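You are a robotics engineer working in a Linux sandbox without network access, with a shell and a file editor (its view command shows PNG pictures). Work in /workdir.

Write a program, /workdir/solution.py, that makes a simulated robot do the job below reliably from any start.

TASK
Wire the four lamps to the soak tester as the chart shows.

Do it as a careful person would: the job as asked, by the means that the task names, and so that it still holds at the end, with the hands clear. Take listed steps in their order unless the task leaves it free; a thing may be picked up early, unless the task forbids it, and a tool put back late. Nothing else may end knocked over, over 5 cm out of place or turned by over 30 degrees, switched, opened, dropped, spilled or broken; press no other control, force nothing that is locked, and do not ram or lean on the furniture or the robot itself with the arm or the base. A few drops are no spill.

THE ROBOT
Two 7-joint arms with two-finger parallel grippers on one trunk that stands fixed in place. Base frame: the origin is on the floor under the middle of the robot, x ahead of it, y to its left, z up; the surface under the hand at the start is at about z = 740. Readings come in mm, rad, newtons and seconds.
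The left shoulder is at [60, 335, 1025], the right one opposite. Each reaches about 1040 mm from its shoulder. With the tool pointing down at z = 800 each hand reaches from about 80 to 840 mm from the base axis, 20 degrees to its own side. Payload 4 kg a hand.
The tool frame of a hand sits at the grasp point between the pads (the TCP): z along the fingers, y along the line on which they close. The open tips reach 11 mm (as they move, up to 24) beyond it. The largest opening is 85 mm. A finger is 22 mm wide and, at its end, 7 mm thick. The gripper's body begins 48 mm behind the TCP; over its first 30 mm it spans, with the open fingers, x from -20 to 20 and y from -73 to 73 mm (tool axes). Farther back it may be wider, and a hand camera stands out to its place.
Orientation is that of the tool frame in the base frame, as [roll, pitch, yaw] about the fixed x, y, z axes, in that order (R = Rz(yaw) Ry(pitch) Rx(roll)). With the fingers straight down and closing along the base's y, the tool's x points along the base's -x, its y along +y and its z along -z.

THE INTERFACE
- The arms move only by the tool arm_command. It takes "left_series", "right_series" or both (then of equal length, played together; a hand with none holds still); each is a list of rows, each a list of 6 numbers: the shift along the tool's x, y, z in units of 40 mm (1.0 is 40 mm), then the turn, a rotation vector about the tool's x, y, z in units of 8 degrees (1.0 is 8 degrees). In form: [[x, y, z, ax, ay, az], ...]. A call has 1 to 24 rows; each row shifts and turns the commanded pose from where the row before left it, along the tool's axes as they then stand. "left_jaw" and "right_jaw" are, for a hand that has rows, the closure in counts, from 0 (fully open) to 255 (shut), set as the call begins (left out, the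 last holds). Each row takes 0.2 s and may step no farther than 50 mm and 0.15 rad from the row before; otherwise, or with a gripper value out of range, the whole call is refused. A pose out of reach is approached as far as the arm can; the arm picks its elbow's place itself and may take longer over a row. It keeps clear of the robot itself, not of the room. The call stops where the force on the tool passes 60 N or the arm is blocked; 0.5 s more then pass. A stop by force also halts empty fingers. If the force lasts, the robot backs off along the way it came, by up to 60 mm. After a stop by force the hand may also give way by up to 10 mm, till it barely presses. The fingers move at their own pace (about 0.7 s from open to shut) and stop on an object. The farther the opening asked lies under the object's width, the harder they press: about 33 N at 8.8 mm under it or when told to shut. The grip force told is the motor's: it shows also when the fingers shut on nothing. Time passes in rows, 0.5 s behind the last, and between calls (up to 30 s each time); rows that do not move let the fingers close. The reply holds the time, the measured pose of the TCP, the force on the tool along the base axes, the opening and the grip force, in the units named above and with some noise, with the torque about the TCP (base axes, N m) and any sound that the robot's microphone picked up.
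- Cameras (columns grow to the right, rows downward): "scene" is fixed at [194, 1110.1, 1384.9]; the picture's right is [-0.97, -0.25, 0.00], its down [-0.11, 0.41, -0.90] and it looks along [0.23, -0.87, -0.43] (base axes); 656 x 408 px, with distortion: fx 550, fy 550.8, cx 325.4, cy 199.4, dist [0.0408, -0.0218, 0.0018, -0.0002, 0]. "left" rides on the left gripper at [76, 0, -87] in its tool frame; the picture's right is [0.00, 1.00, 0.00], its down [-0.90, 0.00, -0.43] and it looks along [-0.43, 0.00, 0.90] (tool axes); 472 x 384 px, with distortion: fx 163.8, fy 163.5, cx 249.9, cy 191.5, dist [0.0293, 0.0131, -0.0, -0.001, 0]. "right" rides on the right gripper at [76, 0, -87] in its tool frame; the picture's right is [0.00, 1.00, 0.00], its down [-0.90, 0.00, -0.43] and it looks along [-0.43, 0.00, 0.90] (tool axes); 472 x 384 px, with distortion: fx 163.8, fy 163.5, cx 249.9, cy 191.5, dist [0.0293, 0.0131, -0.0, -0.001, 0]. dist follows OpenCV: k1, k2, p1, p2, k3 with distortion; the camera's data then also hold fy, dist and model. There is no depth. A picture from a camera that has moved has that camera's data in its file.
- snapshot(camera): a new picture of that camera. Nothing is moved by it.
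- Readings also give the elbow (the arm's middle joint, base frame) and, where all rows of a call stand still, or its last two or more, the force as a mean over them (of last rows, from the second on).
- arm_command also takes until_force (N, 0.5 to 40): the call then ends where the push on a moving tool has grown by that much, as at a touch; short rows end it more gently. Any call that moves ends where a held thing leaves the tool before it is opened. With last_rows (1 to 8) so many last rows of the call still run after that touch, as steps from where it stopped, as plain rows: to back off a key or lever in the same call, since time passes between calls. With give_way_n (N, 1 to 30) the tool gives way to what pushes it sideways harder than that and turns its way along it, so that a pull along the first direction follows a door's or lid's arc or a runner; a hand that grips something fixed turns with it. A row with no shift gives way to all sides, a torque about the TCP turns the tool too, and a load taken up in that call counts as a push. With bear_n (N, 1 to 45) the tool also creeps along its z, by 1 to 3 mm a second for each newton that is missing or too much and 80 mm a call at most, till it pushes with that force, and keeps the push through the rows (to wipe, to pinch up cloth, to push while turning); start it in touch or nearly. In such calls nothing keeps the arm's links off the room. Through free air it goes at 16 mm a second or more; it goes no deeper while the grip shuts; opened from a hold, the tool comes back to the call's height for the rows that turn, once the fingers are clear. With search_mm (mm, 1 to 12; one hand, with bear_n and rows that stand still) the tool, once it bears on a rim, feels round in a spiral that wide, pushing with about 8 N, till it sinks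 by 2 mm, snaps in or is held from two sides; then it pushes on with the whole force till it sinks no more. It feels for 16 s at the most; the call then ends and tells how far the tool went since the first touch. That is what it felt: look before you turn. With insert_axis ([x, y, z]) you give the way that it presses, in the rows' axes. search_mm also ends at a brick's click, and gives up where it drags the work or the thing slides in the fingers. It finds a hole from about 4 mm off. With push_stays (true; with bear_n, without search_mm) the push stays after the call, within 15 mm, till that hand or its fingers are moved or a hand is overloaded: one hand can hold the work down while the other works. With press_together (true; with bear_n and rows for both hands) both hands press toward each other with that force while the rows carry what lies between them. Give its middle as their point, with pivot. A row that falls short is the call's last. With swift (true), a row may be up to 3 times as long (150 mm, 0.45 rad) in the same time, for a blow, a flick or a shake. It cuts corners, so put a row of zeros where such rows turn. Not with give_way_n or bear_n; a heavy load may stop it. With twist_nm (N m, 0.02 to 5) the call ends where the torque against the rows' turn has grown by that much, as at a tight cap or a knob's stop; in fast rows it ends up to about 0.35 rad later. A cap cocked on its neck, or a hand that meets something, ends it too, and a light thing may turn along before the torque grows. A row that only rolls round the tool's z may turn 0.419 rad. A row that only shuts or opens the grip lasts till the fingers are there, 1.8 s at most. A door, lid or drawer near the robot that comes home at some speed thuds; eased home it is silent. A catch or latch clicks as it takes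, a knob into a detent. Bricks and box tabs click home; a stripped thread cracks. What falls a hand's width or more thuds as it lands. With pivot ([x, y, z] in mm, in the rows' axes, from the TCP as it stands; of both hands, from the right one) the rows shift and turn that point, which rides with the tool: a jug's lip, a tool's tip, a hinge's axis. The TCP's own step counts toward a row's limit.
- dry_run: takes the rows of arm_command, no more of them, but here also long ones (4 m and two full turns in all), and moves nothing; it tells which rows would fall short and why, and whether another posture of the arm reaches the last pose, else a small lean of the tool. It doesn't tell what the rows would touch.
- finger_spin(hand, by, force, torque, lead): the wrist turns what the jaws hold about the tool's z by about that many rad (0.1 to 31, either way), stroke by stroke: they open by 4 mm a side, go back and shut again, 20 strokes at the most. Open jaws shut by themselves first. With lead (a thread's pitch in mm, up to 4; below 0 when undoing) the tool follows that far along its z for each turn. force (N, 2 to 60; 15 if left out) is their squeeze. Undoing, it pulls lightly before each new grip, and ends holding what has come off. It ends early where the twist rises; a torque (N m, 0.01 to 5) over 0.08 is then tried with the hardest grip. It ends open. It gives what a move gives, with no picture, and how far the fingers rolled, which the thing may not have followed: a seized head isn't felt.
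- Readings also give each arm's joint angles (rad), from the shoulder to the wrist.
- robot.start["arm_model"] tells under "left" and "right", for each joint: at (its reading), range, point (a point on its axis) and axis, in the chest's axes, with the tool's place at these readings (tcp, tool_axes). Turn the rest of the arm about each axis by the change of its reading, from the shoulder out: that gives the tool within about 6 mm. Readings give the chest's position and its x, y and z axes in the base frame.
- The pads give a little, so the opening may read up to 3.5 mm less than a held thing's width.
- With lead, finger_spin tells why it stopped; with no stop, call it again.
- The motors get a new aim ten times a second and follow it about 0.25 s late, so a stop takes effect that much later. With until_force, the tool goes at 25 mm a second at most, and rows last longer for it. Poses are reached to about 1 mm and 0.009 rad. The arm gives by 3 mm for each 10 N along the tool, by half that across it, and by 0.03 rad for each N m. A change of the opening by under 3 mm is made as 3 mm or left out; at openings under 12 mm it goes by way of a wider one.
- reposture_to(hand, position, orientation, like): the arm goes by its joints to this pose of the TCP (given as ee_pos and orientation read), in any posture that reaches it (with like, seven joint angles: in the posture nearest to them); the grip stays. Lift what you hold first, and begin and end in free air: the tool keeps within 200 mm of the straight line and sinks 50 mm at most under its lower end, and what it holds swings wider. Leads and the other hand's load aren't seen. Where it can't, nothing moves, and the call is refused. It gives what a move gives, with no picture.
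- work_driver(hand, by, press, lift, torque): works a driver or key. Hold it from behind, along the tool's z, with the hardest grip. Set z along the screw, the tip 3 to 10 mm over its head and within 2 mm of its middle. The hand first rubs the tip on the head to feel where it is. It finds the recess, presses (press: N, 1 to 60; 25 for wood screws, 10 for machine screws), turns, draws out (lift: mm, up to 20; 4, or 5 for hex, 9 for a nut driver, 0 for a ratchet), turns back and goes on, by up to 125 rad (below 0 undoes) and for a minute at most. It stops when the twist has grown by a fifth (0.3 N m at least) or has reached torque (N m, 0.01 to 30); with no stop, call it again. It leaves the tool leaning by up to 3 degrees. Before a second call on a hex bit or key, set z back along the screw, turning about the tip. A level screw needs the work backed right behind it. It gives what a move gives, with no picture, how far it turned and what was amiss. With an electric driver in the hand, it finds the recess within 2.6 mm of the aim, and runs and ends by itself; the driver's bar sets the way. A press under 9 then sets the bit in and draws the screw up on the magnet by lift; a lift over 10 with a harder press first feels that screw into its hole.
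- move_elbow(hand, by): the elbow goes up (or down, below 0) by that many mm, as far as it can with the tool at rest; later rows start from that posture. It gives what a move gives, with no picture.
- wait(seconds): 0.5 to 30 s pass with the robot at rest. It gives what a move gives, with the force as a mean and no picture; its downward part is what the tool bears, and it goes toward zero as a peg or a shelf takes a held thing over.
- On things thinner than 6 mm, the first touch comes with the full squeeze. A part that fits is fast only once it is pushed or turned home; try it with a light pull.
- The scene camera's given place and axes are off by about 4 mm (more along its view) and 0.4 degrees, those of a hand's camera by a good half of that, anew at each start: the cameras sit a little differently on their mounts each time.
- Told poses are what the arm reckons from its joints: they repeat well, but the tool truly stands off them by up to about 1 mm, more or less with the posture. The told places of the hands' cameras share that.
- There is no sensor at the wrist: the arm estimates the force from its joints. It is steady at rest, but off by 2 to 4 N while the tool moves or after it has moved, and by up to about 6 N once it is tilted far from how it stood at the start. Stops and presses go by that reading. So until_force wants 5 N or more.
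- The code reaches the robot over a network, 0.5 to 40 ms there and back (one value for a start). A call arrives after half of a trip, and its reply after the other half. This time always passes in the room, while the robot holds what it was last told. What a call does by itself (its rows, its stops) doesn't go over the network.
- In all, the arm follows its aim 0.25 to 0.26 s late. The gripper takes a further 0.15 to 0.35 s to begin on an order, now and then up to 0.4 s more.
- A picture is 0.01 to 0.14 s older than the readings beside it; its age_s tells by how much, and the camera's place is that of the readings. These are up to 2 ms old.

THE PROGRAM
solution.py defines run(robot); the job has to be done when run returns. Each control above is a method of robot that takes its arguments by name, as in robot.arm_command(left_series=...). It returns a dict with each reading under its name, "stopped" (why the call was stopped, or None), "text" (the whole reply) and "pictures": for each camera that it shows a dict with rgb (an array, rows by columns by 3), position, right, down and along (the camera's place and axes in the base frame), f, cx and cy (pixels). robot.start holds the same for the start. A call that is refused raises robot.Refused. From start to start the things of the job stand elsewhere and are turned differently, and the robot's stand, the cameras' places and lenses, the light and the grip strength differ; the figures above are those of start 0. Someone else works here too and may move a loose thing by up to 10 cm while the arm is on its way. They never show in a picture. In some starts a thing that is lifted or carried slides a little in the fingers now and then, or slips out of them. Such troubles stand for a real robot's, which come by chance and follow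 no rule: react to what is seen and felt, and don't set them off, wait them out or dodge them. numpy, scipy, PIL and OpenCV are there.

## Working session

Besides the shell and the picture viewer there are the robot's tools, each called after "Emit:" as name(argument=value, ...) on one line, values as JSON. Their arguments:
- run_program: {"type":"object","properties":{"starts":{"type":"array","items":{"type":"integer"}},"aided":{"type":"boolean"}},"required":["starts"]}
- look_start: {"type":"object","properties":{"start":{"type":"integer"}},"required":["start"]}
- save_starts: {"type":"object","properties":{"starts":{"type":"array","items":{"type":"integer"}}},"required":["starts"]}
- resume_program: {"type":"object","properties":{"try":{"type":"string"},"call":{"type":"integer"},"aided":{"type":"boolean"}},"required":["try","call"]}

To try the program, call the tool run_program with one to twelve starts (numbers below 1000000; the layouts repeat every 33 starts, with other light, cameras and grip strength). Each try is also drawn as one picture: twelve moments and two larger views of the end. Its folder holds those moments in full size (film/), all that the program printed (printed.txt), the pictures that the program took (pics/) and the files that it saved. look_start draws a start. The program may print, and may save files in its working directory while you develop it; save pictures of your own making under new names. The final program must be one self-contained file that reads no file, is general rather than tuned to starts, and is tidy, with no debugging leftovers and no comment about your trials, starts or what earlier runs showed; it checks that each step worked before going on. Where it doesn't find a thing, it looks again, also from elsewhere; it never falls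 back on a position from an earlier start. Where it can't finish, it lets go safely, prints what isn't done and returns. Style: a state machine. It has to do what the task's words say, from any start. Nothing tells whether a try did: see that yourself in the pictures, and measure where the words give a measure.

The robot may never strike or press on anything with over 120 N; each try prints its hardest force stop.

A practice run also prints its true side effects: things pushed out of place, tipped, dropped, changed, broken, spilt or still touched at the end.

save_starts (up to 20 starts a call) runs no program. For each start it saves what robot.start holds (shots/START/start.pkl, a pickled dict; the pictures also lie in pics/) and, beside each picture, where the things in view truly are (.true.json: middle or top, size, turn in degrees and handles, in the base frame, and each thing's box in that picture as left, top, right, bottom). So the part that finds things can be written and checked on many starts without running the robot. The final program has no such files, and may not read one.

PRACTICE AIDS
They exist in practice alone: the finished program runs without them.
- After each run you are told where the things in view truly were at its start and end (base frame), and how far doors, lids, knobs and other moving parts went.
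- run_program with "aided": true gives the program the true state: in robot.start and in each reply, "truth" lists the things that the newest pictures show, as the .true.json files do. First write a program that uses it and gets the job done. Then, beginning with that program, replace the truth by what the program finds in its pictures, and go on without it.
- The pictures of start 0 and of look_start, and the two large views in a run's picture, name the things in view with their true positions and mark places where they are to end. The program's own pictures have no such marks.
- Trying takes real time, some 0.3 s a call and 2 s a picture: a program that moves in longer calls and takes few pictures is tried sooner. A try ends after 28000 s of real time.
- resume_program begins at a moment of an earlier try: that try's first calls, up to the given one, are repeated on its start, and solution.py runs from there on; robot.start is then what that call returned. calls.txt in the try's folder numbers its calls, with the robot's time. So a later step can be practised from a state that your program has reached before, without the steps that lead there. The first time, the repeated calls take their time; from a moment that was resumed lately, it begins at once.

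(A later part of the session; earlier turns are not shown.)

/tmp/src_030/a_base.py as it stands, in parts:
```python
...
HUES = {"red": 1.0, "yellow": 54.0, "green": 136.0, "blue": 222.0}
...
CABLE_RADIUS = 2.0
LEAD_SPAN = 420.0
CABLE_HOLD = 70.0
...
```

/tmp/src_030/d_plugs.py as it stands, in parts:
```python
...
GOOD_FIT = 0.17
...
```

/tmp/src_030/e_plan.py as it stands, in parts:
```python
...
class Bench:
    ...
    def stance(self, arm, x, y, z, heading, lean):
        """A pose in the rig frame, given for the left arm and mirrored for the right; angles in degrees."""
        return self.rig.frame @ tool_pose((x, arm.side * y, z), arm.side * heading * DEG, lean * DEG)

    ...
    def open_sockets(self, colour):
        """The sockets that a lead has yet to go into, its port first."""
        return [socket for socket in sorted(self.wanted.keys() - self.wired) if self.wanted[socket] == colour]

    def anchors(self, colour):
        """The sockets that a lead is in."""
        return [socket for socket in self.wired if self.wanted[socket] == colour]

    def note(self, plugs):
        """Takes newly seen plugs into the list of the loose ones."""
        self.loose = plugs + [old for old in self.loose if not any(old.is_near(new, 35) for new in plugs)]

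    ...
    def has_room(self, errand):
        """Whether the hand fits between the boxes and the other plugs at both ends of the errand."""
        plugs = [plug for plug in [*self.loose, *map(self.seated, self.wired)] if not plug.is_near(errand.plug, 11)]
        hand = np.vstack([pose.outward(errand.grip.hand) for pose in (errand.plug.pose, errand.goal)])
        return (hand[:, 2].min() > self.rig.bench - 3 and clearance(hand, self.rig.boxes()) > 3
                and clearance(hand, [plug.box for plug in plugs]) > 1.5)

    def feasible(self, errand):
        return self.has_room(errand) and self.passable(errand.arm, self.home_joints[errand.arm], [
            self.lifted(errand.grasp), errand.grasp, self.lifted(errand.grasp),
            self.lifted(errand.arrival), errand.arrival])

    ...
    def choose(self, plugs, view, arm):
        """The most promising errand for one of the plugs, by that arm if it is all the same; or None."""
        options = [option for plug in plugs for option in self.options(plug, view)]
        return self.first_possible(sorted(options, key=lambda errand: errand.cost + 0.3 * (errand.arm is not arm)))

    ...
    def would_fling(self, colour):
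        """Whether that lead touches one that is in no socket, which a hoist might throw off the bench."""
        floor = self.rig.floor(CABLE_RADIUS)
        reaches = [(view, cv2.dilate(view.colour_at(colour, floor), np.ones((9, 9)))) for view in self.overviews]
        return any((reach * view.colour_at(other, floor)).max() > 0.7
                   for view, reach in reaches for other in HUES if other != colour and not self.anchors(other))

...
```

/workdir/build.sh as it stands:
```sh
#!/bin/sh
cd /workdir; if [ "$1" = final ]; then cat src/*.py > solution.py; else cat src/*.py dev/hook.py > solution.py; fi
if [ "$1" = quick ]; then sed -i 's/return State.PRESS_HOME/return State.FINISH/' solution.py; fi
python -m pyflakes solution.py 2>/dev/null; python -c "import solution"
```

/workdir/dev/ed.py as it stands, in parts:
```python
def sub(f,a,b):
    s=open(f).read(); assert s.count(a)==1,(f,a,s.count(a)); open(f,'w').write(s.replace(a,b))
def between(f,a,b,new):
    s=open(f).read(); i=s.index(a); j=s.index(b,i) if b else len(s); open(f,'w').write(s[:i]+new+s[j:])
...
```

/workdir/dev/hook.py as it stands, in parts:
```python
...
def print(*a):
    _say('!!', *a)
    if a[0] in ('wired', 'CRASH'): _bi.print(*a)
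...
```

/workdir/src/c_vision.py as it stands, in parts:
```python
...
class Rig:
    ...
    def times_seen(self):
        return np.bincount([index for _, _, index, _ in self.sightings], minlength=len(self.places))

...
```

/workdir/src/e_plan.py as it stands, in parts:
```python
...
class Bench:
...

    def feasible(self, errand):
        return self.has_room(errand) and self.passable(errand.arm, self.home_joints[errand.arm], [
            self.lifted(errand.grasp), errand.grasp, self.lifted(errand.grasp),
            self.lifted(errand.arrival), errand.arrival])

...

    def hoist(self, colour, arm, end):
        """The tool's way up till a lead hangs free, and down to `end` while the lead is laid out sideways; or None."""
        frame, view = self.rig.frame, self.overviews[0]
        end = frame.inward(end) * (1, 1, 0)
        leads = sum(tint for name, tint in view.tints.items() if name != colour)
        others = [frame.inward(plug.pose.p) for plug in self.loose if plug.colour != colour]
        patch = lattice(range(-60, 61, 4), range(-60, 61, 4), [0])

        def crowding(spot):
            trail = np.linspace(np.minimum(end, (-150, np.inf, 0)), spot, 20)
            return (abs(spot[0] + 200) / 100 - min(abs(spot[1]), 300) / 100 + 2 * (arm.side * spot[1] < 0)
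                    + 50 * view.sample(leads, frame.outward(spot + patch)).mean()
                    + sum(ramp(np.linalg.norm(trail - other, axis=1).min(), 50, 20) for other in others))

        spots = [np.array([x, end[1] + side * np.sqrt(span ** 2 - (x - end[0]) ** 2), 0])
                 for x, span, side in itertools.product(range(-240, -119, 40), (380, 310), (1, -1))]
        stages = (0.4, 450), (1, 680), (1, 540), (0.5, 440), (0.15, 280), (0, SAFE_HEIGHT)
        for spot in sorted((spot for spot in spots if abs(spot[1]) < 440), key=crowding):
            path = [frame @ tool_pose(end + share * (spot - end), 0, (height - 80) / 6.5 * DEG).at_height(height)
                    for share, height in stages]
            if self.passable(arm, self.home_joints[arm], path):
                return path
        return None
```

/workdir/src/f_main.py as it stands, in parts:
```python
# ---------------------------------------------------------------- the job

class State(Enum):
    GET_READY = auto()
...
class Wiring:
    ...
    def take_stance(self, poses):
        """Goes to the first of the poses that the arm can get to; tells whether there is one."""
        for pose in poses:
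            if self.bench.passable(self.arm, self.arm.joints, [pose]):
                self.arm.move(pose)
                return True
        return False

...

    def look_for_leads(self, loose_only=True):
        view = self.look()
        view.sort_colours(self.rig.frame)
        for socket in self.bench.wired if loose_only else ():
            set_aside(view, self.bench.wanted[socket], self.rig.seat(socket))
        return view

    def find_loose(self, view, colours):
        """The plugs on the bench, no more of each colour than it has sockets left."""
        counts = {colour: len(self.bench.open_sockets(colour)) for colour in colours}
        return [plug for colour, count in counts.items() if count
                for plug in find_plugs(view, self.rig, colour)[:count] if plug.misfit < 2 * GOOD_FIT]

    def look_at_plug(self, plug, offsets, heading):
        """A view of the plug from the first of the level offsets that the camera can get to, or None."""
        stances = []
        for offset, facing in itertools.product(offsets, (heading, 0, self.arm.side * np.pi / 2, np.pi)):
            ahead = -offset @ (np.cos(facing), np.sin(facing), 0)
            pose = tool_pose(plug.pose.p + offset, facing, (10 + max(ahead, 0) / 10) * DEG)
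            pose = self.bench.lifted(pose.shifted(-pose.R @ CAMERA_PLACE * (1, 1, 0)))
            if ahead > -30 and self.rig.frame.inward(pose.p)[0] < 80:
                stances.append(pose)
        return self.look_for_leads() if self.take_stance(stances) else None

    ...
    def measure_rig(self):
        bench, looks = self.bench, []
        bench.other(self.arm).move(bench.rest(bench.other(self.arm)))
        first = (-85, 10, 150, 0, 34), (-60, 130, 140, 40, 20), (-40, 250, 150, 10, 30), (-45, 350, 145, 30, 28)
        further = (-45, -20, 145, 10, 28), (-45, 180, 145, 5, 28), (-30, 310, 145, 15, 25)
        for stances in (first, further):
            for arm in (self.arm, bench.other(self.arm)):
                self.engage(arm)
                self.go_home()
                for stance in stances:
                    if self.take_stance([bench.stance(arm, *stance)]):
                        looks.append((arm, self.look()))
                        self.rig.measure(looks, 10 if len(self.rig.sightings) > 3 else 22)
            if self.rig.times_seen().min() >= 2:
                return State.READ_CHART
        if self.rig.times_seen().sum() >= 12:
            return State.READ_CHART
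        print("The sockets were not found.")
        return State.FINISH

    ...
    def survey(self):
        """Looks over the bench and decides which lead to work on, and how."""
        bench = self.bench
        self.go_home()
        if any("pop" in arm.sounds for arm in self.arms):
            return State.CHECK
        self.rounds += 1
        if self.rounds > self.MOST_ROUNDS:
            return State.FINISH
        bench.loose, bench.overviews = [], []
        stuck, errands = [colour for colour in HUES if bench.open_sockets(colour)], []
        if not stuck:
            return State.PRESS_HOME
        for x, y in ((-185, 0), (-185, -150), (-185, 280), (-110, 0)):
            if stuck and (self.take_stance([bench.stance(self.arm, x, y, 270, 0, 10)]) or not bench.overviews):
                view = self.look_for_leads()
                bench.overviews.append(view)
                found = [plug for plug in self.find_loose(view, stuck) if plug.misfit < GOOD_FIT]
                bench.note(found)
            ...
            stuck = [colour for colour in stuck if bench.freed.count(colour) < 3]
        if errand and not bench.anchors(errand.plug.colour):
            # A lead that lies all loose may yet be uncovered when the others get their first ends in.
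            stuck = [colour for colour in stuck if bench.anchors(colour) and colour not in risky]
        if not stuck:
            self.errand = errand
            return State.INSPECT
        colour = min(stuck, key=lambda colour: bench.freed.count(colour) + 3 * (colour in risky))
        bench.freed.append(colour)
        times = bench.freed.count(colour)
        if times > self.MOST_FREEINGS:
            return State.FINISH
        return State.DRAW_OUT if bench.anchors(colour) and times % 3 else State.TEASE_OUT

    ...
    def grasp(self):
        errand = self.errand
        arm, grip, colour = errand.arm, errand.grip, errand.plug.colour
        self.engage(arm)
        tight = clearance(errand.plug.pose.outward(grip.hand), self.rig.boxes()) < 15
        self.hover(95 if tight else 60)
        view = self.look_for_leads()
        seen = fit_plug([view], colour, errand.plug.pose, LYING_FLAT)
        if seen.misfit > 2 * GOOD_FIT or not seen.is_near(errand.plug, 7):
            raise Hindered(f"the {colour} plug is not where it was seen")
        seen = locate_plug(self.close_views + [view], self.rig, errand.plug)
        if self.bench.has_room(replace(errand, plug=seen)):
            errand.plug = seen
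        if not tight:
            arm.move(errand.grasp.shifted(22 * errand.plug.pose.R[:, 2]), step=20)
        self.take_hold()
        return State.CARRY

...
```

```bash
cd /workdir && sed -n 152,166p runs/031_start111/log.txt | cut -c1-260; cat > /tmp/t7.py <<'EOF'
import glob,re,numpy as np
R=[]
for f in sorted(glob.glob('runs/0[23]*/log.txt')):
    L=open(f).read().split('\n')
    n=0
    for i,l in enumerate(L):
        if l.startswith('INSERT'): n=0
        if 'force=12' in l and 'force=25' in L[i+1]:
            n+=1
            x=lambda s: float(re.search(r' p\[(\S+)',s)[1])
            fit=[m for m in L[i-3:i] if ' fit ' in m]
            R.append((f[5:-8],n,round(17-(x(l)-x(L[i-1])),1),round(17-(x(L[i+1])-x(L[i-1])),1),'stopped' in l,'snap' in l,'snap' in L[i+1],re.search(r'd\[(.*?)\]',fit[0])[1] if fit else ''))
print(len(R), sum(r[5] for r in R))
for r in R:
    if not r[5] and (r[2]>6 or not r[6]) or r[1]>1: print(*r)
EOF
python /tmp/t7.py
```

```text
RECOVER
SURVEY
  #90 t153 r 21  p[-184.8 -69.9 270.2] F[0 -0 1] g22.8 
  #91 t157 r reposture_to  p[-184.7 -69.7 270.5] F[0 -0 1] g22.8 
  #92 t158 r 3  p[-185.8 -0.3 268.6] F[0 -0 0] g22.8 
  #93 pic 26 right
   found red 0.02[-252 3 6]h-60 | 0.02[-208 28 6]h-59
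   found yellow 0.02[-87 194 6]h-54 | 0.02[-128 166 6]h-54
   found green 0.03[-185 -82 6]h101 | 0.03[-138 -95 6]h91
   found blue 0.03[-23 -125 6]h22
  #94 t161 r 5  p[-185.2 149.5 269.3] F[0 -0 0] g22.8 
  #95 pic 27 right
   found blue 0.03[-23 -125 6]h22 | 0.50[-58 -138 6]h14
  #96 t164 r 12  p[-185.3 -281.2 269.8] F[1 1 1] g22.8 
  #97 pic 28 right
569 0
020_start7 1 6.6 0.7 False False True 0.0 -0.5 0.6
020_start7 1 6.9 0.1 False False True -0.0 -0.0 0.3
020_start7 1 6.1 -1.2 False False True -0.5 0.7 0.0
020_start7 1 6.6 -0.4 False False True 0.0 0.2 0.4
020_start7 1 8.0 3.1 True False False -1.9 0.6 0.0
020_start7 2 4.0 -0.6 False False False -6.9 0.4 0.0
020_start7 1 6.9 -0.3 False False True 0.0 0.0 0.7
020_start7 1 6.5 0.2 False False True 0.0 0.1 0.3
021_start16 1 6.8 -0.2 False False True 0.0 1.0 0.0
021_start16 1 6.3 -0.6 False False True 0.0 -0.1 0.1
021_start16 1 6.6 -0.3 False False True 0.0 -0.2 0.5
021_start16 1 6.7 -0.5 False False True -0.0 0.9 0.4
021_start16 1 6.6 -0.4 False False True 0.0 -0.3 0.1
021_start16 1 7.2 0.1 False False True 0.0 0.8 1.4
021_start16 1 6.3 0.7 False False True 0.0 -0.2 1.1
021_start16 1 6.1 -0.8 False False True -0.0 -0.2 0.1
021_start16 1 6.7 -0.1 False False True 0.0 0.9 1.6
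021_start16 1 6.7 -0.3 False False True 0.0 1.2 0.8
021_start19 1 6.6 -0.3 False False True 0.0 0.3 -0.3
021_start19 1 6.3 0.7 False False True -0.0 0.4 0.9
021_start19 1 6.3 -1.0 False False True 0.0 0.4 -0.1
021_start19 1 6.3 0.7 False False True 0.0 0.4 0.9
021_start19 1 7.6 0.4 False False True -0.0 0.3 0.6
021_start19 1 6.4 -0.7 False False True 0.0 0.4 -0.1
021_start19 1 6.4 0.1 False False True -0.4 0.3 0.0
021_start19 1 6.8 -0.4 False False True 0.0 0.3 0.8
021_start23 1 6.8 -0.4 False False True 0.0 -0.4 -0.2
021_start23 1 10.7 4.5 True False False 0.0 -0.3 0.7
021_start23 2 10.8 10.6 True False False 0.0 -0.2 0.9
021_start23 3 8.3 5.8 True False False 0.0 -0.2 1.1
021_start23 1 6.3 0.2 False False True -0.0 -0.2 0.2
021_start23 1 6.5 -0.6 False False True -0.0 -0.1 0.4
021_start23 1 6.6 -0.6 False False True 0.0 -0.2 -0.1
021_start23 1 6.3 0.4 False False True -0.0 -0.3 1.3
021_start23 1 8.1 0.6 True False True -0.0 -0.5 1.3
021_start23 1 7.2 0.3 False False True -0.0 -0.2 1.1
021_start23 1 7.8 1.9 False False True 0.0 -0.2 0.8
021_start23 1 6.8 1.4 False False True 0.0 -0.4 1.0
021_start23 1 8.9 1.1 True False True -0.0 -0.3 -2.2
021_start25 1 8.0 1.7 False False True -0.1 -1.2 0.0
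021_start25 1 6.9 -0.5 False False True 0.0 0.4 0.4
021_start25 1 6.2 3.0 False False False 0.0 0.2 0.3
021_start25 2 8.7 5.1 True False False 0.0 0.3 0.3
021_start25 3 4.0 -0.2 False False False 0.0 0.3 1.6
021_start25 1 6.4 -0.6 False False True -0.0 0.5 -0.1
021_start26 1 8.9 -0.7 True False True 0.0 1.0 1.3
021_start26 1 6.2 -1.1 False False True -0.0 0.9 0.4
021_start26 1 6.1 -1.0 False False True 0.0 1.2 0.5
021_start26 1 6.9 1.1 False False True -0.0 1.3 1.0
021_start30 1 6.2 -0.8 False False True -0.0 -0.3 -0.0
021_start30 1 7.4 0.5 False False True -0.0 0.4 0.6
021_start30 1 7.2 0.2 False False True -0.0 -0.1 0.9
021_start30 1 9.3 2.3 True False False 0.0 -0.1 2.9
021_start30 2 5.7 2.8 False False False 0.0 -0.2 3.5
021_start30 3 9.0 8.2 False False False 0.0 0.0 3.8
021_start30 1 6.2 0.2 False False True 0.0 0.8 0.9
021_start30 1 6.1 -0.9 False False True 0.0 0.6 1.0
021_start30 1 6.5 -0.5 False False True 0.0 0.6 -0.0
021_start30 1 8.2 2.0 True False True 0.0 0.2 1.8
021_start8 1 8.0 -0.5 True False True 0.0 0.5 0.1
021_start8 1 6.1 -1.0 False False True 0.0 0.6 0.1
021_start9 1 6.2 0.3 False False True 0.0 0.7 0.9
021_start9 1 6.1 0.0 False False True 0.0 0.8 0.8
024_start25 1 6.3 0.2 False False False -0.0 1.4 0.6
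024_start25 2 4.4 -1.6 False False False -0.0 1.8 -5.8
024_start25 1 6.2 -1.2 False False True 0.0 1.3 0.8
025_start25 1 9.0 -0.9 True False True 0.0 1.3 -0.9
026_start44 1 6.3 0.4 False False True -0.0 -0.2 1.0
026_start44 1 6.5 0.2 True False True 0.3 0.7 0.0
026_start44 1 6.4 -0.9 False False True -1.7 0.6 0.0
026_start44 1 6.9 -0.2 False False True 0.0 -0.1 0.2
026_start44 1 6.3 -1.2 False False True -1.5 0.4 -0.0
026_start45 1 6.1 -0.8 False False True 0.0 -0.3 0.5
026_start45 1 6.1 -0.8 False False True 0.0 -0.2 0.7
026_start45 1 6.3 -0.6 False False True 0.0 -0.3 0.8
026_start47 1 6.6 -0.7 False False True 0.0 0.1 -0.1
026_start47 1 6.5 -0.9 False False True 0.0 0.2 0.0
026_start47 1 6.8 -0.6 False False True 0.0 0.1 0.1
026_start47 1 6.1 -0.1 False False True 0.0 0.2 0.7
026_start47 1 6.4 -0.1 False False True 0.0 0.2 1.0
026_start48 1 6.6 -0.3 False False True 0.0 0.7 0.6
026_start48 1 7.3 0.3 False False True 0.0 0.6 0.8
026_start48 1 6.6 0.8 True False True 0.0 0.7 1.4
026_start48 1 7.3 -0.4 True False True 0.0 0.6 0.5
026_start48 1 6.4 -2.9 False False True 0.0 0.7 0.8
026_start48 1 7.7 0.6 True False True 0.0 0.6 1.1
026_start48 1 10.6 10.3 True False False -0.0 -0.7 -1.8
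026_start48 2 6.5 0.8 False False True -0.0 -0.7 -2.0
026_start48 1 6.4 0.3 False False True -0.0 -0.6 1.3
026_start50 1 6.3 -1.1 False False True -0.0 0.0 -0.8
026_start50 1 7.5 0.4 False False True 0.0 0.1 0.8
026_start50 1 6.5 1.1 True False True 0.0 0.2 0.6
026_start50 1 6.4 -1.4 True False True -0.0 -0.1 -0.2
026_start51 1 8.6 -0.9 True False True 0.0 0.7 -1.2
026_start51 1 6.2 -0.1 False False True 0.0 0.3 -0.1
026_start53 1 6.8 -0.3 False False True -0.0 0.9 0.2
026_start53 1 6.1 -0.9 False False True 0.0 0.9 0.5
026_start53 1 6.4 -0.3 False False True 0.0 0.6 0.4
026_start53 1 9.8 0.1 True False True 0.0 -0.6 1.8
026_start55 1 6.3 -0.8 False False True 0.0 -0.1 -0.9
026_start55 1 6.8 -0.1 False False True 0.0 1.1 -0.4
026_start55 1 6.6 -0.3 False False True -0.0 0.9 -0.8
026_start55 1 6.2 -1.1 False False True -0.0 -0.3 -0.0
026_start55 1 6.4 -1.0 False False True -0.9 0.3 0.0
026_start55 1 6.3 -0.6 False False True 0.0 1.3 0.2
026_start55 1 6.2 -1.1 False False True -0.0 1.2 -0.6
026_start57 1 7.1 -0.2 False False True 0.0 0.6 -0.5
026_start57 1 8.2 0.9 True False True 0.0 0.7 0.7
026_start57 1 6.6 -0.1 False False True -0.0 1.2 -0.4
026_start57 1 6.1 0.3 False False True 0.0 0.7 0.9
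026_start57 1 6.8 -0.4 False False True -0.0 0.6 0.1
026_start57 1 6.9 0.0 False False True -0.0 1.2 -0.5
026_start57 1 6.8 -0.2 False False True -0.0 1.1 0.3
026_start57 1 6.6 -0.5 False False True -0.0 0.8 0.6
026_start57 1 6.7 -0.5 False False True 0.0 1.3 -0.5
026_start57 1 8.5 -1.2 True False True -0.0 1.2 -0.6
026_start57 1 6.7 -0.5 False False True -0.0 0.6 -0.1
026_start61 1 7.2 0.2 False False True 0.0 -0.3 0.5
026_start61 1 6.6 -0.7 False False True -0.2 -0.1 0.0
026_start61 1 7.0 -0.1 False False True -0.0 -0.3 -0.7
026_start61 1 6.2 -0.2 False False True -0.0 -0.1 1.2
026_start61 1 8.5 -1.3 True False True 0.0 0.6 -0.0
026_start62 1 7.6 0.7 False False True -0.0 -0.1 0.9
026_start62 1 6.9 0.0 False False True -0.9 0.8 0.0
026_start64 1 7.0 0.3 False False True 0.0 0.5 0.1
026_start64 1 8.9 6.0 True False False 0.0 0.7 0.0
026_start64 2 11.1 1.2 True False True 0.0 0.7 0.0
026_start64 1 7.2 1.0 False False True -0.0 0.6 1.2
026_start64 1 6.3 0.1 False False True 0.0 0.9 0.7
026_start64 1 6.1 -0.6 False False True 0.0 0.5 0.0
026_start64 1 9.1 1.3 True False True 0.0 0.5 0.6
026_start64 1 6.8 -0.0 False False True -0.0 0.7 1.0
026_start64 1 6.3 -0.4 False False True 0.0 0.4 0.2
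027_start33 1 7.0 -0.3 False False True 0.0 0.4 0.2
027_start33 1 6.9 -0.3 False False True 0.0 -0.0 0.8
027_start33 1 7.3 0.0 False False True 0.0 0.2 0.7
027_start33 1 6.1 -0.4 False False True 0.0 0.3 0.3
027_start33 1 7.2 0.5 False False True 0.0 0.2 1.8
027_start33 1 6.8 -0.6 False False True -0.2 0.3 0.0
027_start35 1 6.5 -0.6 False False True 0.0 0.5 -0.4
027_start35 1 6.7 -0.3 False False True 0.0 0.4 0.6
027_start35 1 8.4 3.1 True False True 0.0 0.4 2.1
027_start35 1 6.5 -0.8 False False True 0.0 0.6 0.6
027_start35 1 6.5 1.2 False False True 0.0 0.5 1.4
027_start35 1 7.0 0.3 False False True 0.0 0.3 0.4
027_start36 1 6.8 -0.2 False False True 0.0 1.1 0.8
027_start36 1 7.4 0.3 False False True 0.0 0.3 -0.0
027_start36 1 7.9 0.7 True False True 0.0 1.1 0.6
027_start36 1 6.7 -0.2 False False True 0.0 1.0 0.3
027_start36 1 6.7 -0.8 False False True 0.0 0.3 0.0
027_start36 1 6.4 0.1 False False True 0.0 0.2 1.1
027_start36 1 7.0 0.0 False False True 0.0 1.0 1.1
027_start36 1 7.0 -0.3 False False True -0.5 -0.0 0.0
027_start37 1 6.2 -0.1 True False True 0.0 0.0 0.7
027_start37 1 6.1 -1.0 False False True -1.2 0.1 0.0
027_start37 1 6.1 0.2 False False True 0.0 -0.7 1.9
027_start37 1 7.4 4.2 True False False 0.0 0.1 -0.2
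027_start37 2 8.7 8.3 True False False -0.0 -0.0 -0.4
027_start37 3 7.9 6.1 False False False 0.0 -0.0 -0.4
027_start37 1 9.1 -0.6 True False True 0.0 0.1 0.8
027_start37 1 13.4 13.2 True False False 0.0 0.0 3.6
027_start37 2 8.5 3.7 True False True -0.0 0.1 3.5
027_start37 1 8.5 3.7 True False False -0.0 -0.9 1.0
027_start37 2 9.2 8.8 True False False 0.0 -1.0 0.9
027_start37 3 9.2 5.6 True False False 0.0 -0.7 0.9
027_start39 1 6.1 -0.9 False False True 0.0 -0.0 0.3
027_start39 1 6.1 -1.3 False False True 0.0 0.2 0.1
027_start39 1 6.4 -0.7 False False True -0.0 -0.1 -0.7
027_start39 1 7.3 0.3 False False True 0.0 0.2 1.1
027_start40 1 8.3 -1.6 True False True -0.6 -0.4 -0.0
027_start40 1 6.9 -0.2 False False True 0.0 0.7 0.1
027_start40 1 6.2 -0.0 True False True 0.0 0.4 1.0
027_start43 1 6.4 -1.0 False False True 0.0 -0.2 0.3
027_start43 1 6.2 -1.0 False False True 0.0 -0.1 -0.2
027_start43 1 6.7 0.7 False False True 0.0 -0.2 1.1
027_start43 1 6.5 -0.4 False False True 0.0 -1.0 0.8
027_start43 1 6.5 -1.2 False False True 0.0 -0.2 -0.5
027_start43 1 6.7 -0.4 False False True -0.0 -1.0 1.2
027_start44 1 6.2 -1.0 False False True -0.0 0.8 -3.8
027_start44 1 10.4 0.8 True False True 0.0 0.1 0.5
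027_start44 1 6.6 0.4 False False True 0.1 0.2 0.0
027_start44 1 6.2 -0.2 False False True 0.0 -0.3 0.9
027_start44 1 6.7 -0.4 False False True -1.4 0.8 0.0
027_start44 1 6.4 -1.1 False False True 0.0 -0.3 0.6
027_start50 1 6.3 -0.8 False False True -1.3 0.4 0.0
027_start50 1 6.3 -0.7 False False True -0.0 0.0 0.1
027_start50 1 7.3 0.3 False False True -0.0 0.2 0.9
027_start50 1 6.7 0.7 False False True 0.0 0.1 1.1
027_start50 1 6.2 0.1 False False True 0.0 0.1 0.4
027_start51 1 8.3 -1.8 True False True -0.0 0.4 -0.4
027_start51 1 9.0 4.0 True False False 0.0 0.2 1.0
027_start51 2 10.9 10.5 True False False 0.0 0.3 0.8
027_start51 3 8.7 6.6 True False False 0.0 0.3 1.1
027_start51 1 6.6 -0.3 False False True -0.0 0.3 0.9
027_start51 1 7.5 7.6 True False False 0.0 0.4 -1.5
027_start51 2 5.5 -1.6 False False True 0.0 0.5 -1.1
027_start51 1 6.2 -1.0 False False True 0.0 0.4 0.6
027_start54 1 6.8 -0.3 False False True -0.1 0.1 0.0
027_start54 1 6.1 -0.7 False False True -0.6 -0.4 0.0
027_start54 1 6.5 0.6 False False True -0.0 0.2 0.2
027_start65 1 6.9 0.1 False False True 0.0 0.6 0.4
027_start65 1 6.3 -0.8 False False True -1.8 -0.3 0.0
027_start65 1 7.3 -0.7 True False True 0.0 0.6 -0.0
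027_start65 1 9.5 0.0 True False True 0.0 0.5 0.3
027_start65 1 8.6 0.9 True False True 0.0 0.0 1.2
027_start65 1 6.4 -0.5 False False True 0.0 -0.0 -0.0
027_start65 1 6.3 -0.8 False False True 0.0 -0.3 -0.9
027_start65 1 6.3 0.1 False False True 0.0 0.5 0.1
030_start106 1 7.3 0.1 True False True 0.0 -0.2 1.1
030_start106 1 6.2 -0.6 False False True -0.0 -0.3 0.1
030_start106 1 6.4 0.7 False False True 0.0 -0.3 1.5
030_start106 1 6.4 0.0 False False True 0.0 -0.3 0.2
030_start109 1 6.3 -0.9 False False True 0.0 0.3 0.3
030_start109 1 6.2 -0.1 False False True -0.9 -0.3 0.0
030_start109 1 6.8 -0.3 False False True 0.0 0.2 1.1
030_start109 1 6.7 0.3 False False True 0.0 0.4 1.4
030_start109 1 6.4 -0.4 False False True -0.0 -0.6 0.1
030_start110 1 7.7 0.6 False False True 0.0 -0.7 -0.0
030_start110 1 6.3 -0.8 False False True 0.0 0.5 0.5
030_start110 1 6.3 -1.0 False False True -1.6 0.0 0.0
030_start110 1 6.2 -0.4 False False True 0.0 0.6 0.4
030_start124 1 6.2 -1.0 False False True 0.0 0.6 0.4
030_start124 1 6.3 -0.9 False False True 0.0 0.1 -0.0
030_start124 1 7.0 -0.1 False False True -0.0 -0.1 0.1
030_start124 1 6.9 -0.1 False False True 0.0 -0.0 0.9
030_start124 1 6.2 0.2 False False True -0.0 0.5 0.3
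030_start124 1 7.2 1.8 False False False 0.0 0.5 3.7
030_start124 2 6.6 1.3 False False False 0.0 0.4 0.7
030_start124 3 2.1 -2.4 False False False 0.0 0.3 -2.2
030_start124 1 8.3 0.8 True False False 1.3 -0.5 0.0
030_start124 2 1.6 -4.7 False False False -5.8 -0.0 0.0
030_start124 3 1.9 0.1 False False False -6.4 -0.1 0.0
030_start126 1 6.4 0.3 False False True 0.0 0.2 0.9
030_start126 1 6.2 -0.9 False False True -1.6 -0.2 0.0
030_start126 1 7.4 0.4 False False True 0.0 -0.2 -0.3
030_start128 1 6.4 -0.6 False False True -0.0 0.4 -0.8
030_start128 1 6.3 0.4 True False True 0.0 -1.3 0.4
030_start128 1 6.2 -0.7 False False True -0.0 0.3 -0.0
030_start128 1 6.7 1.2 False False True 1.3 -0.4 -0.0
030_start128 1 8.8 1.5 True False True -0.0 -1.1 -0.0
030_start128 1 6.1 -1.0 False False True -0.1 -0.7 0.0
030_start129 1 6.2 -1.0 False False True 0.0 -0.2 -0.0
030_start129 1 7.3 1.3 False False True -0.0 -0.1 2.5
030_start129 1 7.4 -0.3 True False True 0.0 -0.2 0.9
030_start129 1 10.9 10.4 True False False 0.0 -0.3 3.8
030_start129 2 7.0 0.5 False False True 0.0 -0.2 3.8
030_start129 1 6.3 -0.9 False False True 0.0 -0.1 0.1
030_start129 1 6.1 -1.2 False False True 0.0 0.4 -0.3
030_start40 1 6.5 -0.6 False False True 0.0 0.7 0.0
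030_start40 1 7.0 0.0 False False True 0.0 0.9 0.1
030_start40 1 6.4 0.2 False False True -0.2 -0.7 -0.0
030_start40 1 6.3 -0.8 False False True 0.0 0.7 0.3
030_start40 1 6.7 1.1 False False True 0.0 0.8 1.7
030_start40 1 6.1 -0.6 False False True -0.0 0.7 0.2
030_start40 1 8.7 -1.1 True False True -0.0 0.7 0.4
030_start40 1 6.3 0.0 False False True 0.4 -0.6 0.0
031_start101 1 8.6 0.7 True False True 0.0 1.1 1.3
031_start101 1 6.8 -0.2 False False True -0.0 1.0 0.8
031_start101 1 6.4 -0.8 False False True 0.0 0.4 0.1
031_start101 1 6.6 -0.4 False False True 0.0 0.3 -0.4
031_start101 1 6.5 -0.5 False False True -0.0 0.3 -0.3
031_start102 1 6.3 -0.5 False False True -0.0 0.1 -0.5
031_start102 1 6.4 -0.8 False False True 0.0 -1.1 0.8
031_start102 1 6.5 -0.7 False False True -0.0 -1.0 1.0
031_start102 1 6.3 -1.1 False False True 0.0 0.1 -0.1
031_start102 1 6.3 -1.0 False False True 0.0 0.1 -0.8
031_start102 1 6.2 -1.0 False False True 0.0 0.2 -0.4
031_start104 1 6.2 -1.2 False False True -1.6 -1.2 -0.0
031_start104 1 6.5 -0.8 False False True 0.0 1.6 0.5
031_start104 1 6.3 -0.8 False False True 0.0 -0.3 0.9
031_start104 1 6.8 -0.2 False False True -0.0 -0.2 0.7
031_start104 1 6.5 -0.8 False False True -0.0 1.5 0.2
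031_start108 1 6.2 -1.0 False False True 0.0 0.7 0.2
031_start108 1 6.3 -0.2 False False True 0.0 0.7 0.3
031_start111 1 6.1 0.2 False False True 0.0 0.4 0.7
031_start111 1 7.0 -0.1 False False True 0.0 0.5 0.7
031_start111 1 6.5 -0.2 False False True 0.0 -0.5 -0.2
031_start111 1 12.6 11.8 True False False 0.0 0.4 -1.8
031_start111 2 11.7 10.7 True False False 0.0 0.1 -1.5
031_start111 3 9.5 3.0 True False True 0.0 0.2 -1.7
031_start111 1 6.6 -0.7 False False True 0.0 -0.2 -0.9
031_start111 1 6.2 -0.6 False False True 0.0 -0.3 -0.8
031_start113 1 6.3 -0.9 False False True 0.0 0.6 -0.2
031_start113 1 6.9 0.1 False False True 0.0 -0.0 1.1
031_start113 1 6.9 -0.1 False False True -0.0 -0.1 1.3
031_start113 1 6.1 -0.7 False False True 0.0 0.6 0.3
031_start113 1 6.3 -0.4 False False True 0.0 0.0 0.9
031_start113 1 7.2 0.5 False False True 0.0 -0.4 1.2
031_start115 1 7.0 0.2 False False True 0.0 0.5 0.5
031_start115 1 6.1 0.5 False False True 0.0 1.0 0.3
031_start115 1 6.3 -0.7 False False True 0.0 1.0 -0.1
031_start115 1 6.7 -0.5 False False True 0.0 1.0 -0.1
031_start115 1 6.6 -0.1 False False True 0.0 0.6 1.4
031_start115 1 6.9 -0.3 False False True 0.0 0.3 0.8
031_start115 1 6.6 -0.2 False False True 0.0 0.5 1.1
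031_start115 1 9.1 -0.4 True False True 0.0 1.1 -1.3
031_start115 1 6.2 -0.8 False False True -0.6 -0.6 -0.0
031_start117 1 6.1 -1.2 False False True 0.0 0.1 -0.1
031_start117 1 6.4 -0.7 False False True -0.0 0.1 0.4
031_start117 1 9.1 8.1 True False False 0.0 0.1 -1.5
031_start117 2 7.6 1.8 False False False 0.0 0.1 -1.7
031_start117 3 2.9 0.0 False False False 0.0 0.2 -4.1
031_start117 1 6.4 -0.8 False False True -0.0 -0.0 1.1
031_start117 1 6.2 -0.7 False False True 0.0 0.0 0.6
031_start120 1 6.5 0.8 False False True 0.0 0.5 0.8
031_start120 1 7.2 -0.4 True False True 0.0 0.2 0.1
031_start120 1 7.7 0.7 True False True 0.0 -0.9 1.2
031_start120 1 7.5 0.6 False False True 0.0 -0.7 1.1
031_start120 1 6.6 -0.3 False False True 0.0 0.2 -1.2
031_start120 1 9.0 -0.3 True False True 0.0 -0.6 1.2
031_start120 1 6.1 0.3 False False True 0.0 -0.6 1.4
031_start122 1 6.2 -0.9 False False True 0.0 0.6 -0.2
031_start122 1 6.2 -0.9 False False True -0.0 0.1 -0.2
031_start122 1 6.9 -0.5 False False True 0.0 0.6 1.2
031_start122 1 6.9 0.6 False False True 0.0 -0.0 0.9
031_start122 1 8.0 -1.2 True False True 0.0 0.1 -0.4
031_start122 1 6.3 -1.0 False False True -0.0 0.0 -0.3
031_start122 1 6.1 -0.9 False False True 0.0 0.6 0.2
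031_start124 1 6.3 -1.1 False False True -0.6 -0.1 0.0
031_start124 1 6.7 -0.5 False False True 0.0 0.5 0.9
031_start124 1 7.1 1.0 False False True -0.0 -0.4 0.4
031_start124 1 7.4 -0.1 True False True 0.0 -0.3 -0.1
031_start124 1 6.1 -0.2 True False True 0.0 0.7 -0.2
031_start124 1 6.1 -1.0 False False True 0.0 -0.2 -0.5
031_start37 1 6.6 -0.3 False False True 0.0 0.8 1.0
031_start37 1 6.2 -0.8 False False True 0.0 -0.0 0.5
031_start37 1 16.2 15.2 True False False 0.0 -0.1 -1.0
031_start37 2 15.1 13.1 True False False -0.0 -0.2 2.2
031_start37 3 13.4 5.0 True False False 0.0 -0.2 5.3
031_start37 1 10.8 1.5 True False True 0.0 -0.2 -0.8
031_start37 1 9.3 4.1 True False False 0.0 0.9 1.3
031_start37 2 5.9 0.0 False False True 0.0 0.8 0.9
```

```bash
cd /workdir && cp -r src /tmp/src_031 && cat > /tmp/e.py <<'EOF'
exec(open('dev/ed.py').read())
between(F,'''        bench.loose, bench.overviews = [], []
        stuck, errands''','''        bench.freed.append(colour)''','''        colours = [colour for colour in HUES if bench.open_sockets(colour)]
        if not colours:
            return State.PRESS_HOME
        errands = self.look_over_bench(colours)
        errand = min(errands.values(), key=bench.precedence, default=None)
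        colour = bench.lead_to_free([colour for colour in colours if colour not in errands], errand)
        if colour is None:
            self.errand = errand
            return State.INSPECT
''')
sub(F,'''    def look_at_plug(self''','''    def look_over_bench(self, colours):
        """The best errand for each of the leads that has one, looked for from one place after another."""
        bench, errands = self.bench, {}
        bench.loose, bench.overviews = [], []
        for x, y in ((-185, 0), (-185, -150), (-185, 280), (-110, 0)):
            wanting = [colour for colour in colours if colour not in errands]
            if wanting and (self.take_stance([bench.stance(self.arm, x, y, 270, 0, 10)]) or not bench.overviews):
                view = self.look_for_leads()
                bench.overviews.append(view)
                found = [plug for plug in self.find_loose(view, wanting) if plug.misfit < GOOD_FIT]
                bench.note(found)
                for colour in wanting:
                    errand = bench.choose([plug for plug in found if plug.colour == colour], view, self.arm)
                    if errand:
                        errands[colour] = errand
        return errands

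    def look_at_plug(self''')
sub(E,'''    def hoist(self''','''    def lead_to_free(self, stuck, errand):
        """Which of the leads whose plugs cannot be taken is to be freed before the next errand, or None."""
        risky = [colour for colour in stuck if self.anchors(colour) and self.would_fling(colour)]
        if errand:
            stuck = [colour for colour in stuck if self.freed.count(colour) < 3]
        if errand and not self.anchors(errand.plug.colour):
            # A lead that lies all loose may yet be uncovered when the others get their first ends in.
            stuck = [colour for colour in stuck if self.anchors(colour) and colour not in risky]
        return min(stuck, key=lambda colour: self.freed.count(colour) + 3 * (colour in risky), default=None)

    def hoist(self''')
sub(F,'if self.bench.has_room(replace(errand, plug=seen)):','if self.bench.feasible(replace(errand, plug=seen)):')
sub(F,'for stances in (first, further):','for stances, enough in ((first, 2), (further, 1)):')
sub(F,'''            if self.rig.times_seen().min() >= 2:
                return State.READ_CHART
        if self.rig.times_seen().sum() >= 12:
            return State.READ_CHART
        print("The sockets were not found.")''','''            if self.rig.times_seen().min() >= enough:
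                return State.READ_CHART
        print("Not all of the sockets were found.")''')
for name,doc in dict(
  find_rig='Finds roughly where the tester and the lamps stand.',
  measure_rig='Looks along the fronts of the boxes with each hand till every socket is measured.',
  read_chart='Reads which lead belongs in which sockets.',
  grasp='Makes sure from close above that the plug still lies there, and takes it.',
  carry='Brings the plug before its socket, over the other leads.',
  lay_down='Lays what the hand holds in a place where the plug can be taken better.',
  recover='Puts down what the hand holds after a step that went wrong, and starts afresh from a new look.',
  finish='Takes the hand clear and tells what is not done.',
  go_home='Lifts the working hand and brings it over the middle of the bench, in its usual posture.',
  look='A view from the working hand, its colours balanced on the bench.').items():
    sub(F,f'    def {name}(self):\n',f'    def {name}(self):\n        """{doc}"""\n')
sub(F,'    def look_for_leads(self, loose_only=True):\n','    def look_for_leads(self, loose_only=True):\n        """A view with the leads\' colours sorted out."""\n')
sub(E,'    def feasible(self, errand):\n','    def feasible(self, errand):\n        """Whether the hand has room and the arm reaches, all through the errand."""\n')
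between(A,'LEAD_SPAN =','\n\n# ------','''LEAD_SPAN = 420.0     # how far a loose plug may be laid from its lead's other end
CABLE_HOLD = 70.0     # how far behind a plug its cable is taken
HOME_LEEWAY = 3.5     # how far a plug that is home may seem to stand out in a picture

# The robot.
TIP_REACH = 23.6      # of the nearly shut fingers, beyond the TCP
FINGER_HALF_WIDTH = 11.0
FULL_OPENING = 85.0
CAMERA_PLACE = np.array([76.0, 0.0, -87.0])
CLEAR_ROWS = 208      # the rows of a hand's picture above its fingers
SAFE_HEIGHT = 150.0   # over the bench, at which a hand passes over everything
READY_POSTURE = np.array([-0.2, 0.3, -0.7, 1.55, 0.2, 1.4, 2.6])
''')
EOF
python /tmp/e.py && ./build.sh && awk 'length>120' src/*.py; sed -n 30,56p src/a_base.py; grep -n -A26 "def survey" src/f_main.py
```

```text
SOCKET_Z = 42.0
TESTER_HALF_WIDTH, TESTER_HEIGHT = 113.0, 107.0
LAMP_HALF_WIDTH, LAMP_HEIGHT = 50.0, 92.0

# The leads.
HUES = {"red": 1.0, "yellow": 54.0, "green": 136.0, "blue": 222.0}
BODY_HALF_LENGTH, BODY_HALF_WIDTH = 15.0, 6.5
PIN_LENGTH = 10.0
CABLE_RADIUS = 2.0
LEAD_SPAN = 420.0     # how far a loose plug may be laid from its lead's other end
CABLE_HOLD = 70.0     # how far behind a plug its cable is taken
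HOME_LEEWAY = 3.5     # how far a plug that is home may seem to stand out in a picture

# The robot.
TIP_REACH = 23.6      # of the nearly shut fingers, beyond the TCP
FINGER_HALF_WIDTH = 11.0
FULL_OPENING = 85.0
CAMERA_PLACE = np.array([76.0, 0.0, -87.0])
CLEAR_ROWS = 208      # the rows of a hand's picture above its fingers
SAFE_HEIGHT = 150.0   # over the bench, at which a hand passes over everything
READY_POSTURE = np.array([-0.2, 0.3, -0.7, 1.55, 0.2, 1.4, 2.6])


# ---------------------------------------------------------------- geometry

def turn(vector):
    """The rotation matrix of a rotation vector."""
253:    def survey(self):
254-        """Looks over the bench and decides which lead to work on, and how."""
255-        bench = self.bench
256-        self.go_home()
257-        if any("pop" in arm.sounds for arm in self.arms):
258-            return State.CHECK
259-        self.rounds += 1
260-        if self.rounds > self.MOST_ROUNDS:
261-            return State.FINISH
262-        colours = [colour for colour in HUES if bench.open_sockets(colour)]
263-        if not colours:
264-            return State.PRESS_HOME
265-        errands = self.look_over_bench(colours)
266-        errand = min(errands.values(), key=bench.precedence, default=None)
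267-        colour = bench.lead_to_free([colour for colour in colours if colour not in errands], errand)
268-        if colour is None:
269-            self.errand = errand
270-            return State.INSPECT
271-        bench.freed.append(colour)
272-        times = bench.freed.count(colour)
273-        if times > self.MOST_FREEINGS:
274-            return State.FINISH
275-        return State.DRAW_OUT if bench.anchors(colour) and times % 3 else State.TEASE_OUT
276-
277-    def inspect(self):
278-        """Looks at the chosen plug from above and from the side, and chooses the grip anew."""
279-        bench, chosen = self.bench, self.errand.plug
```

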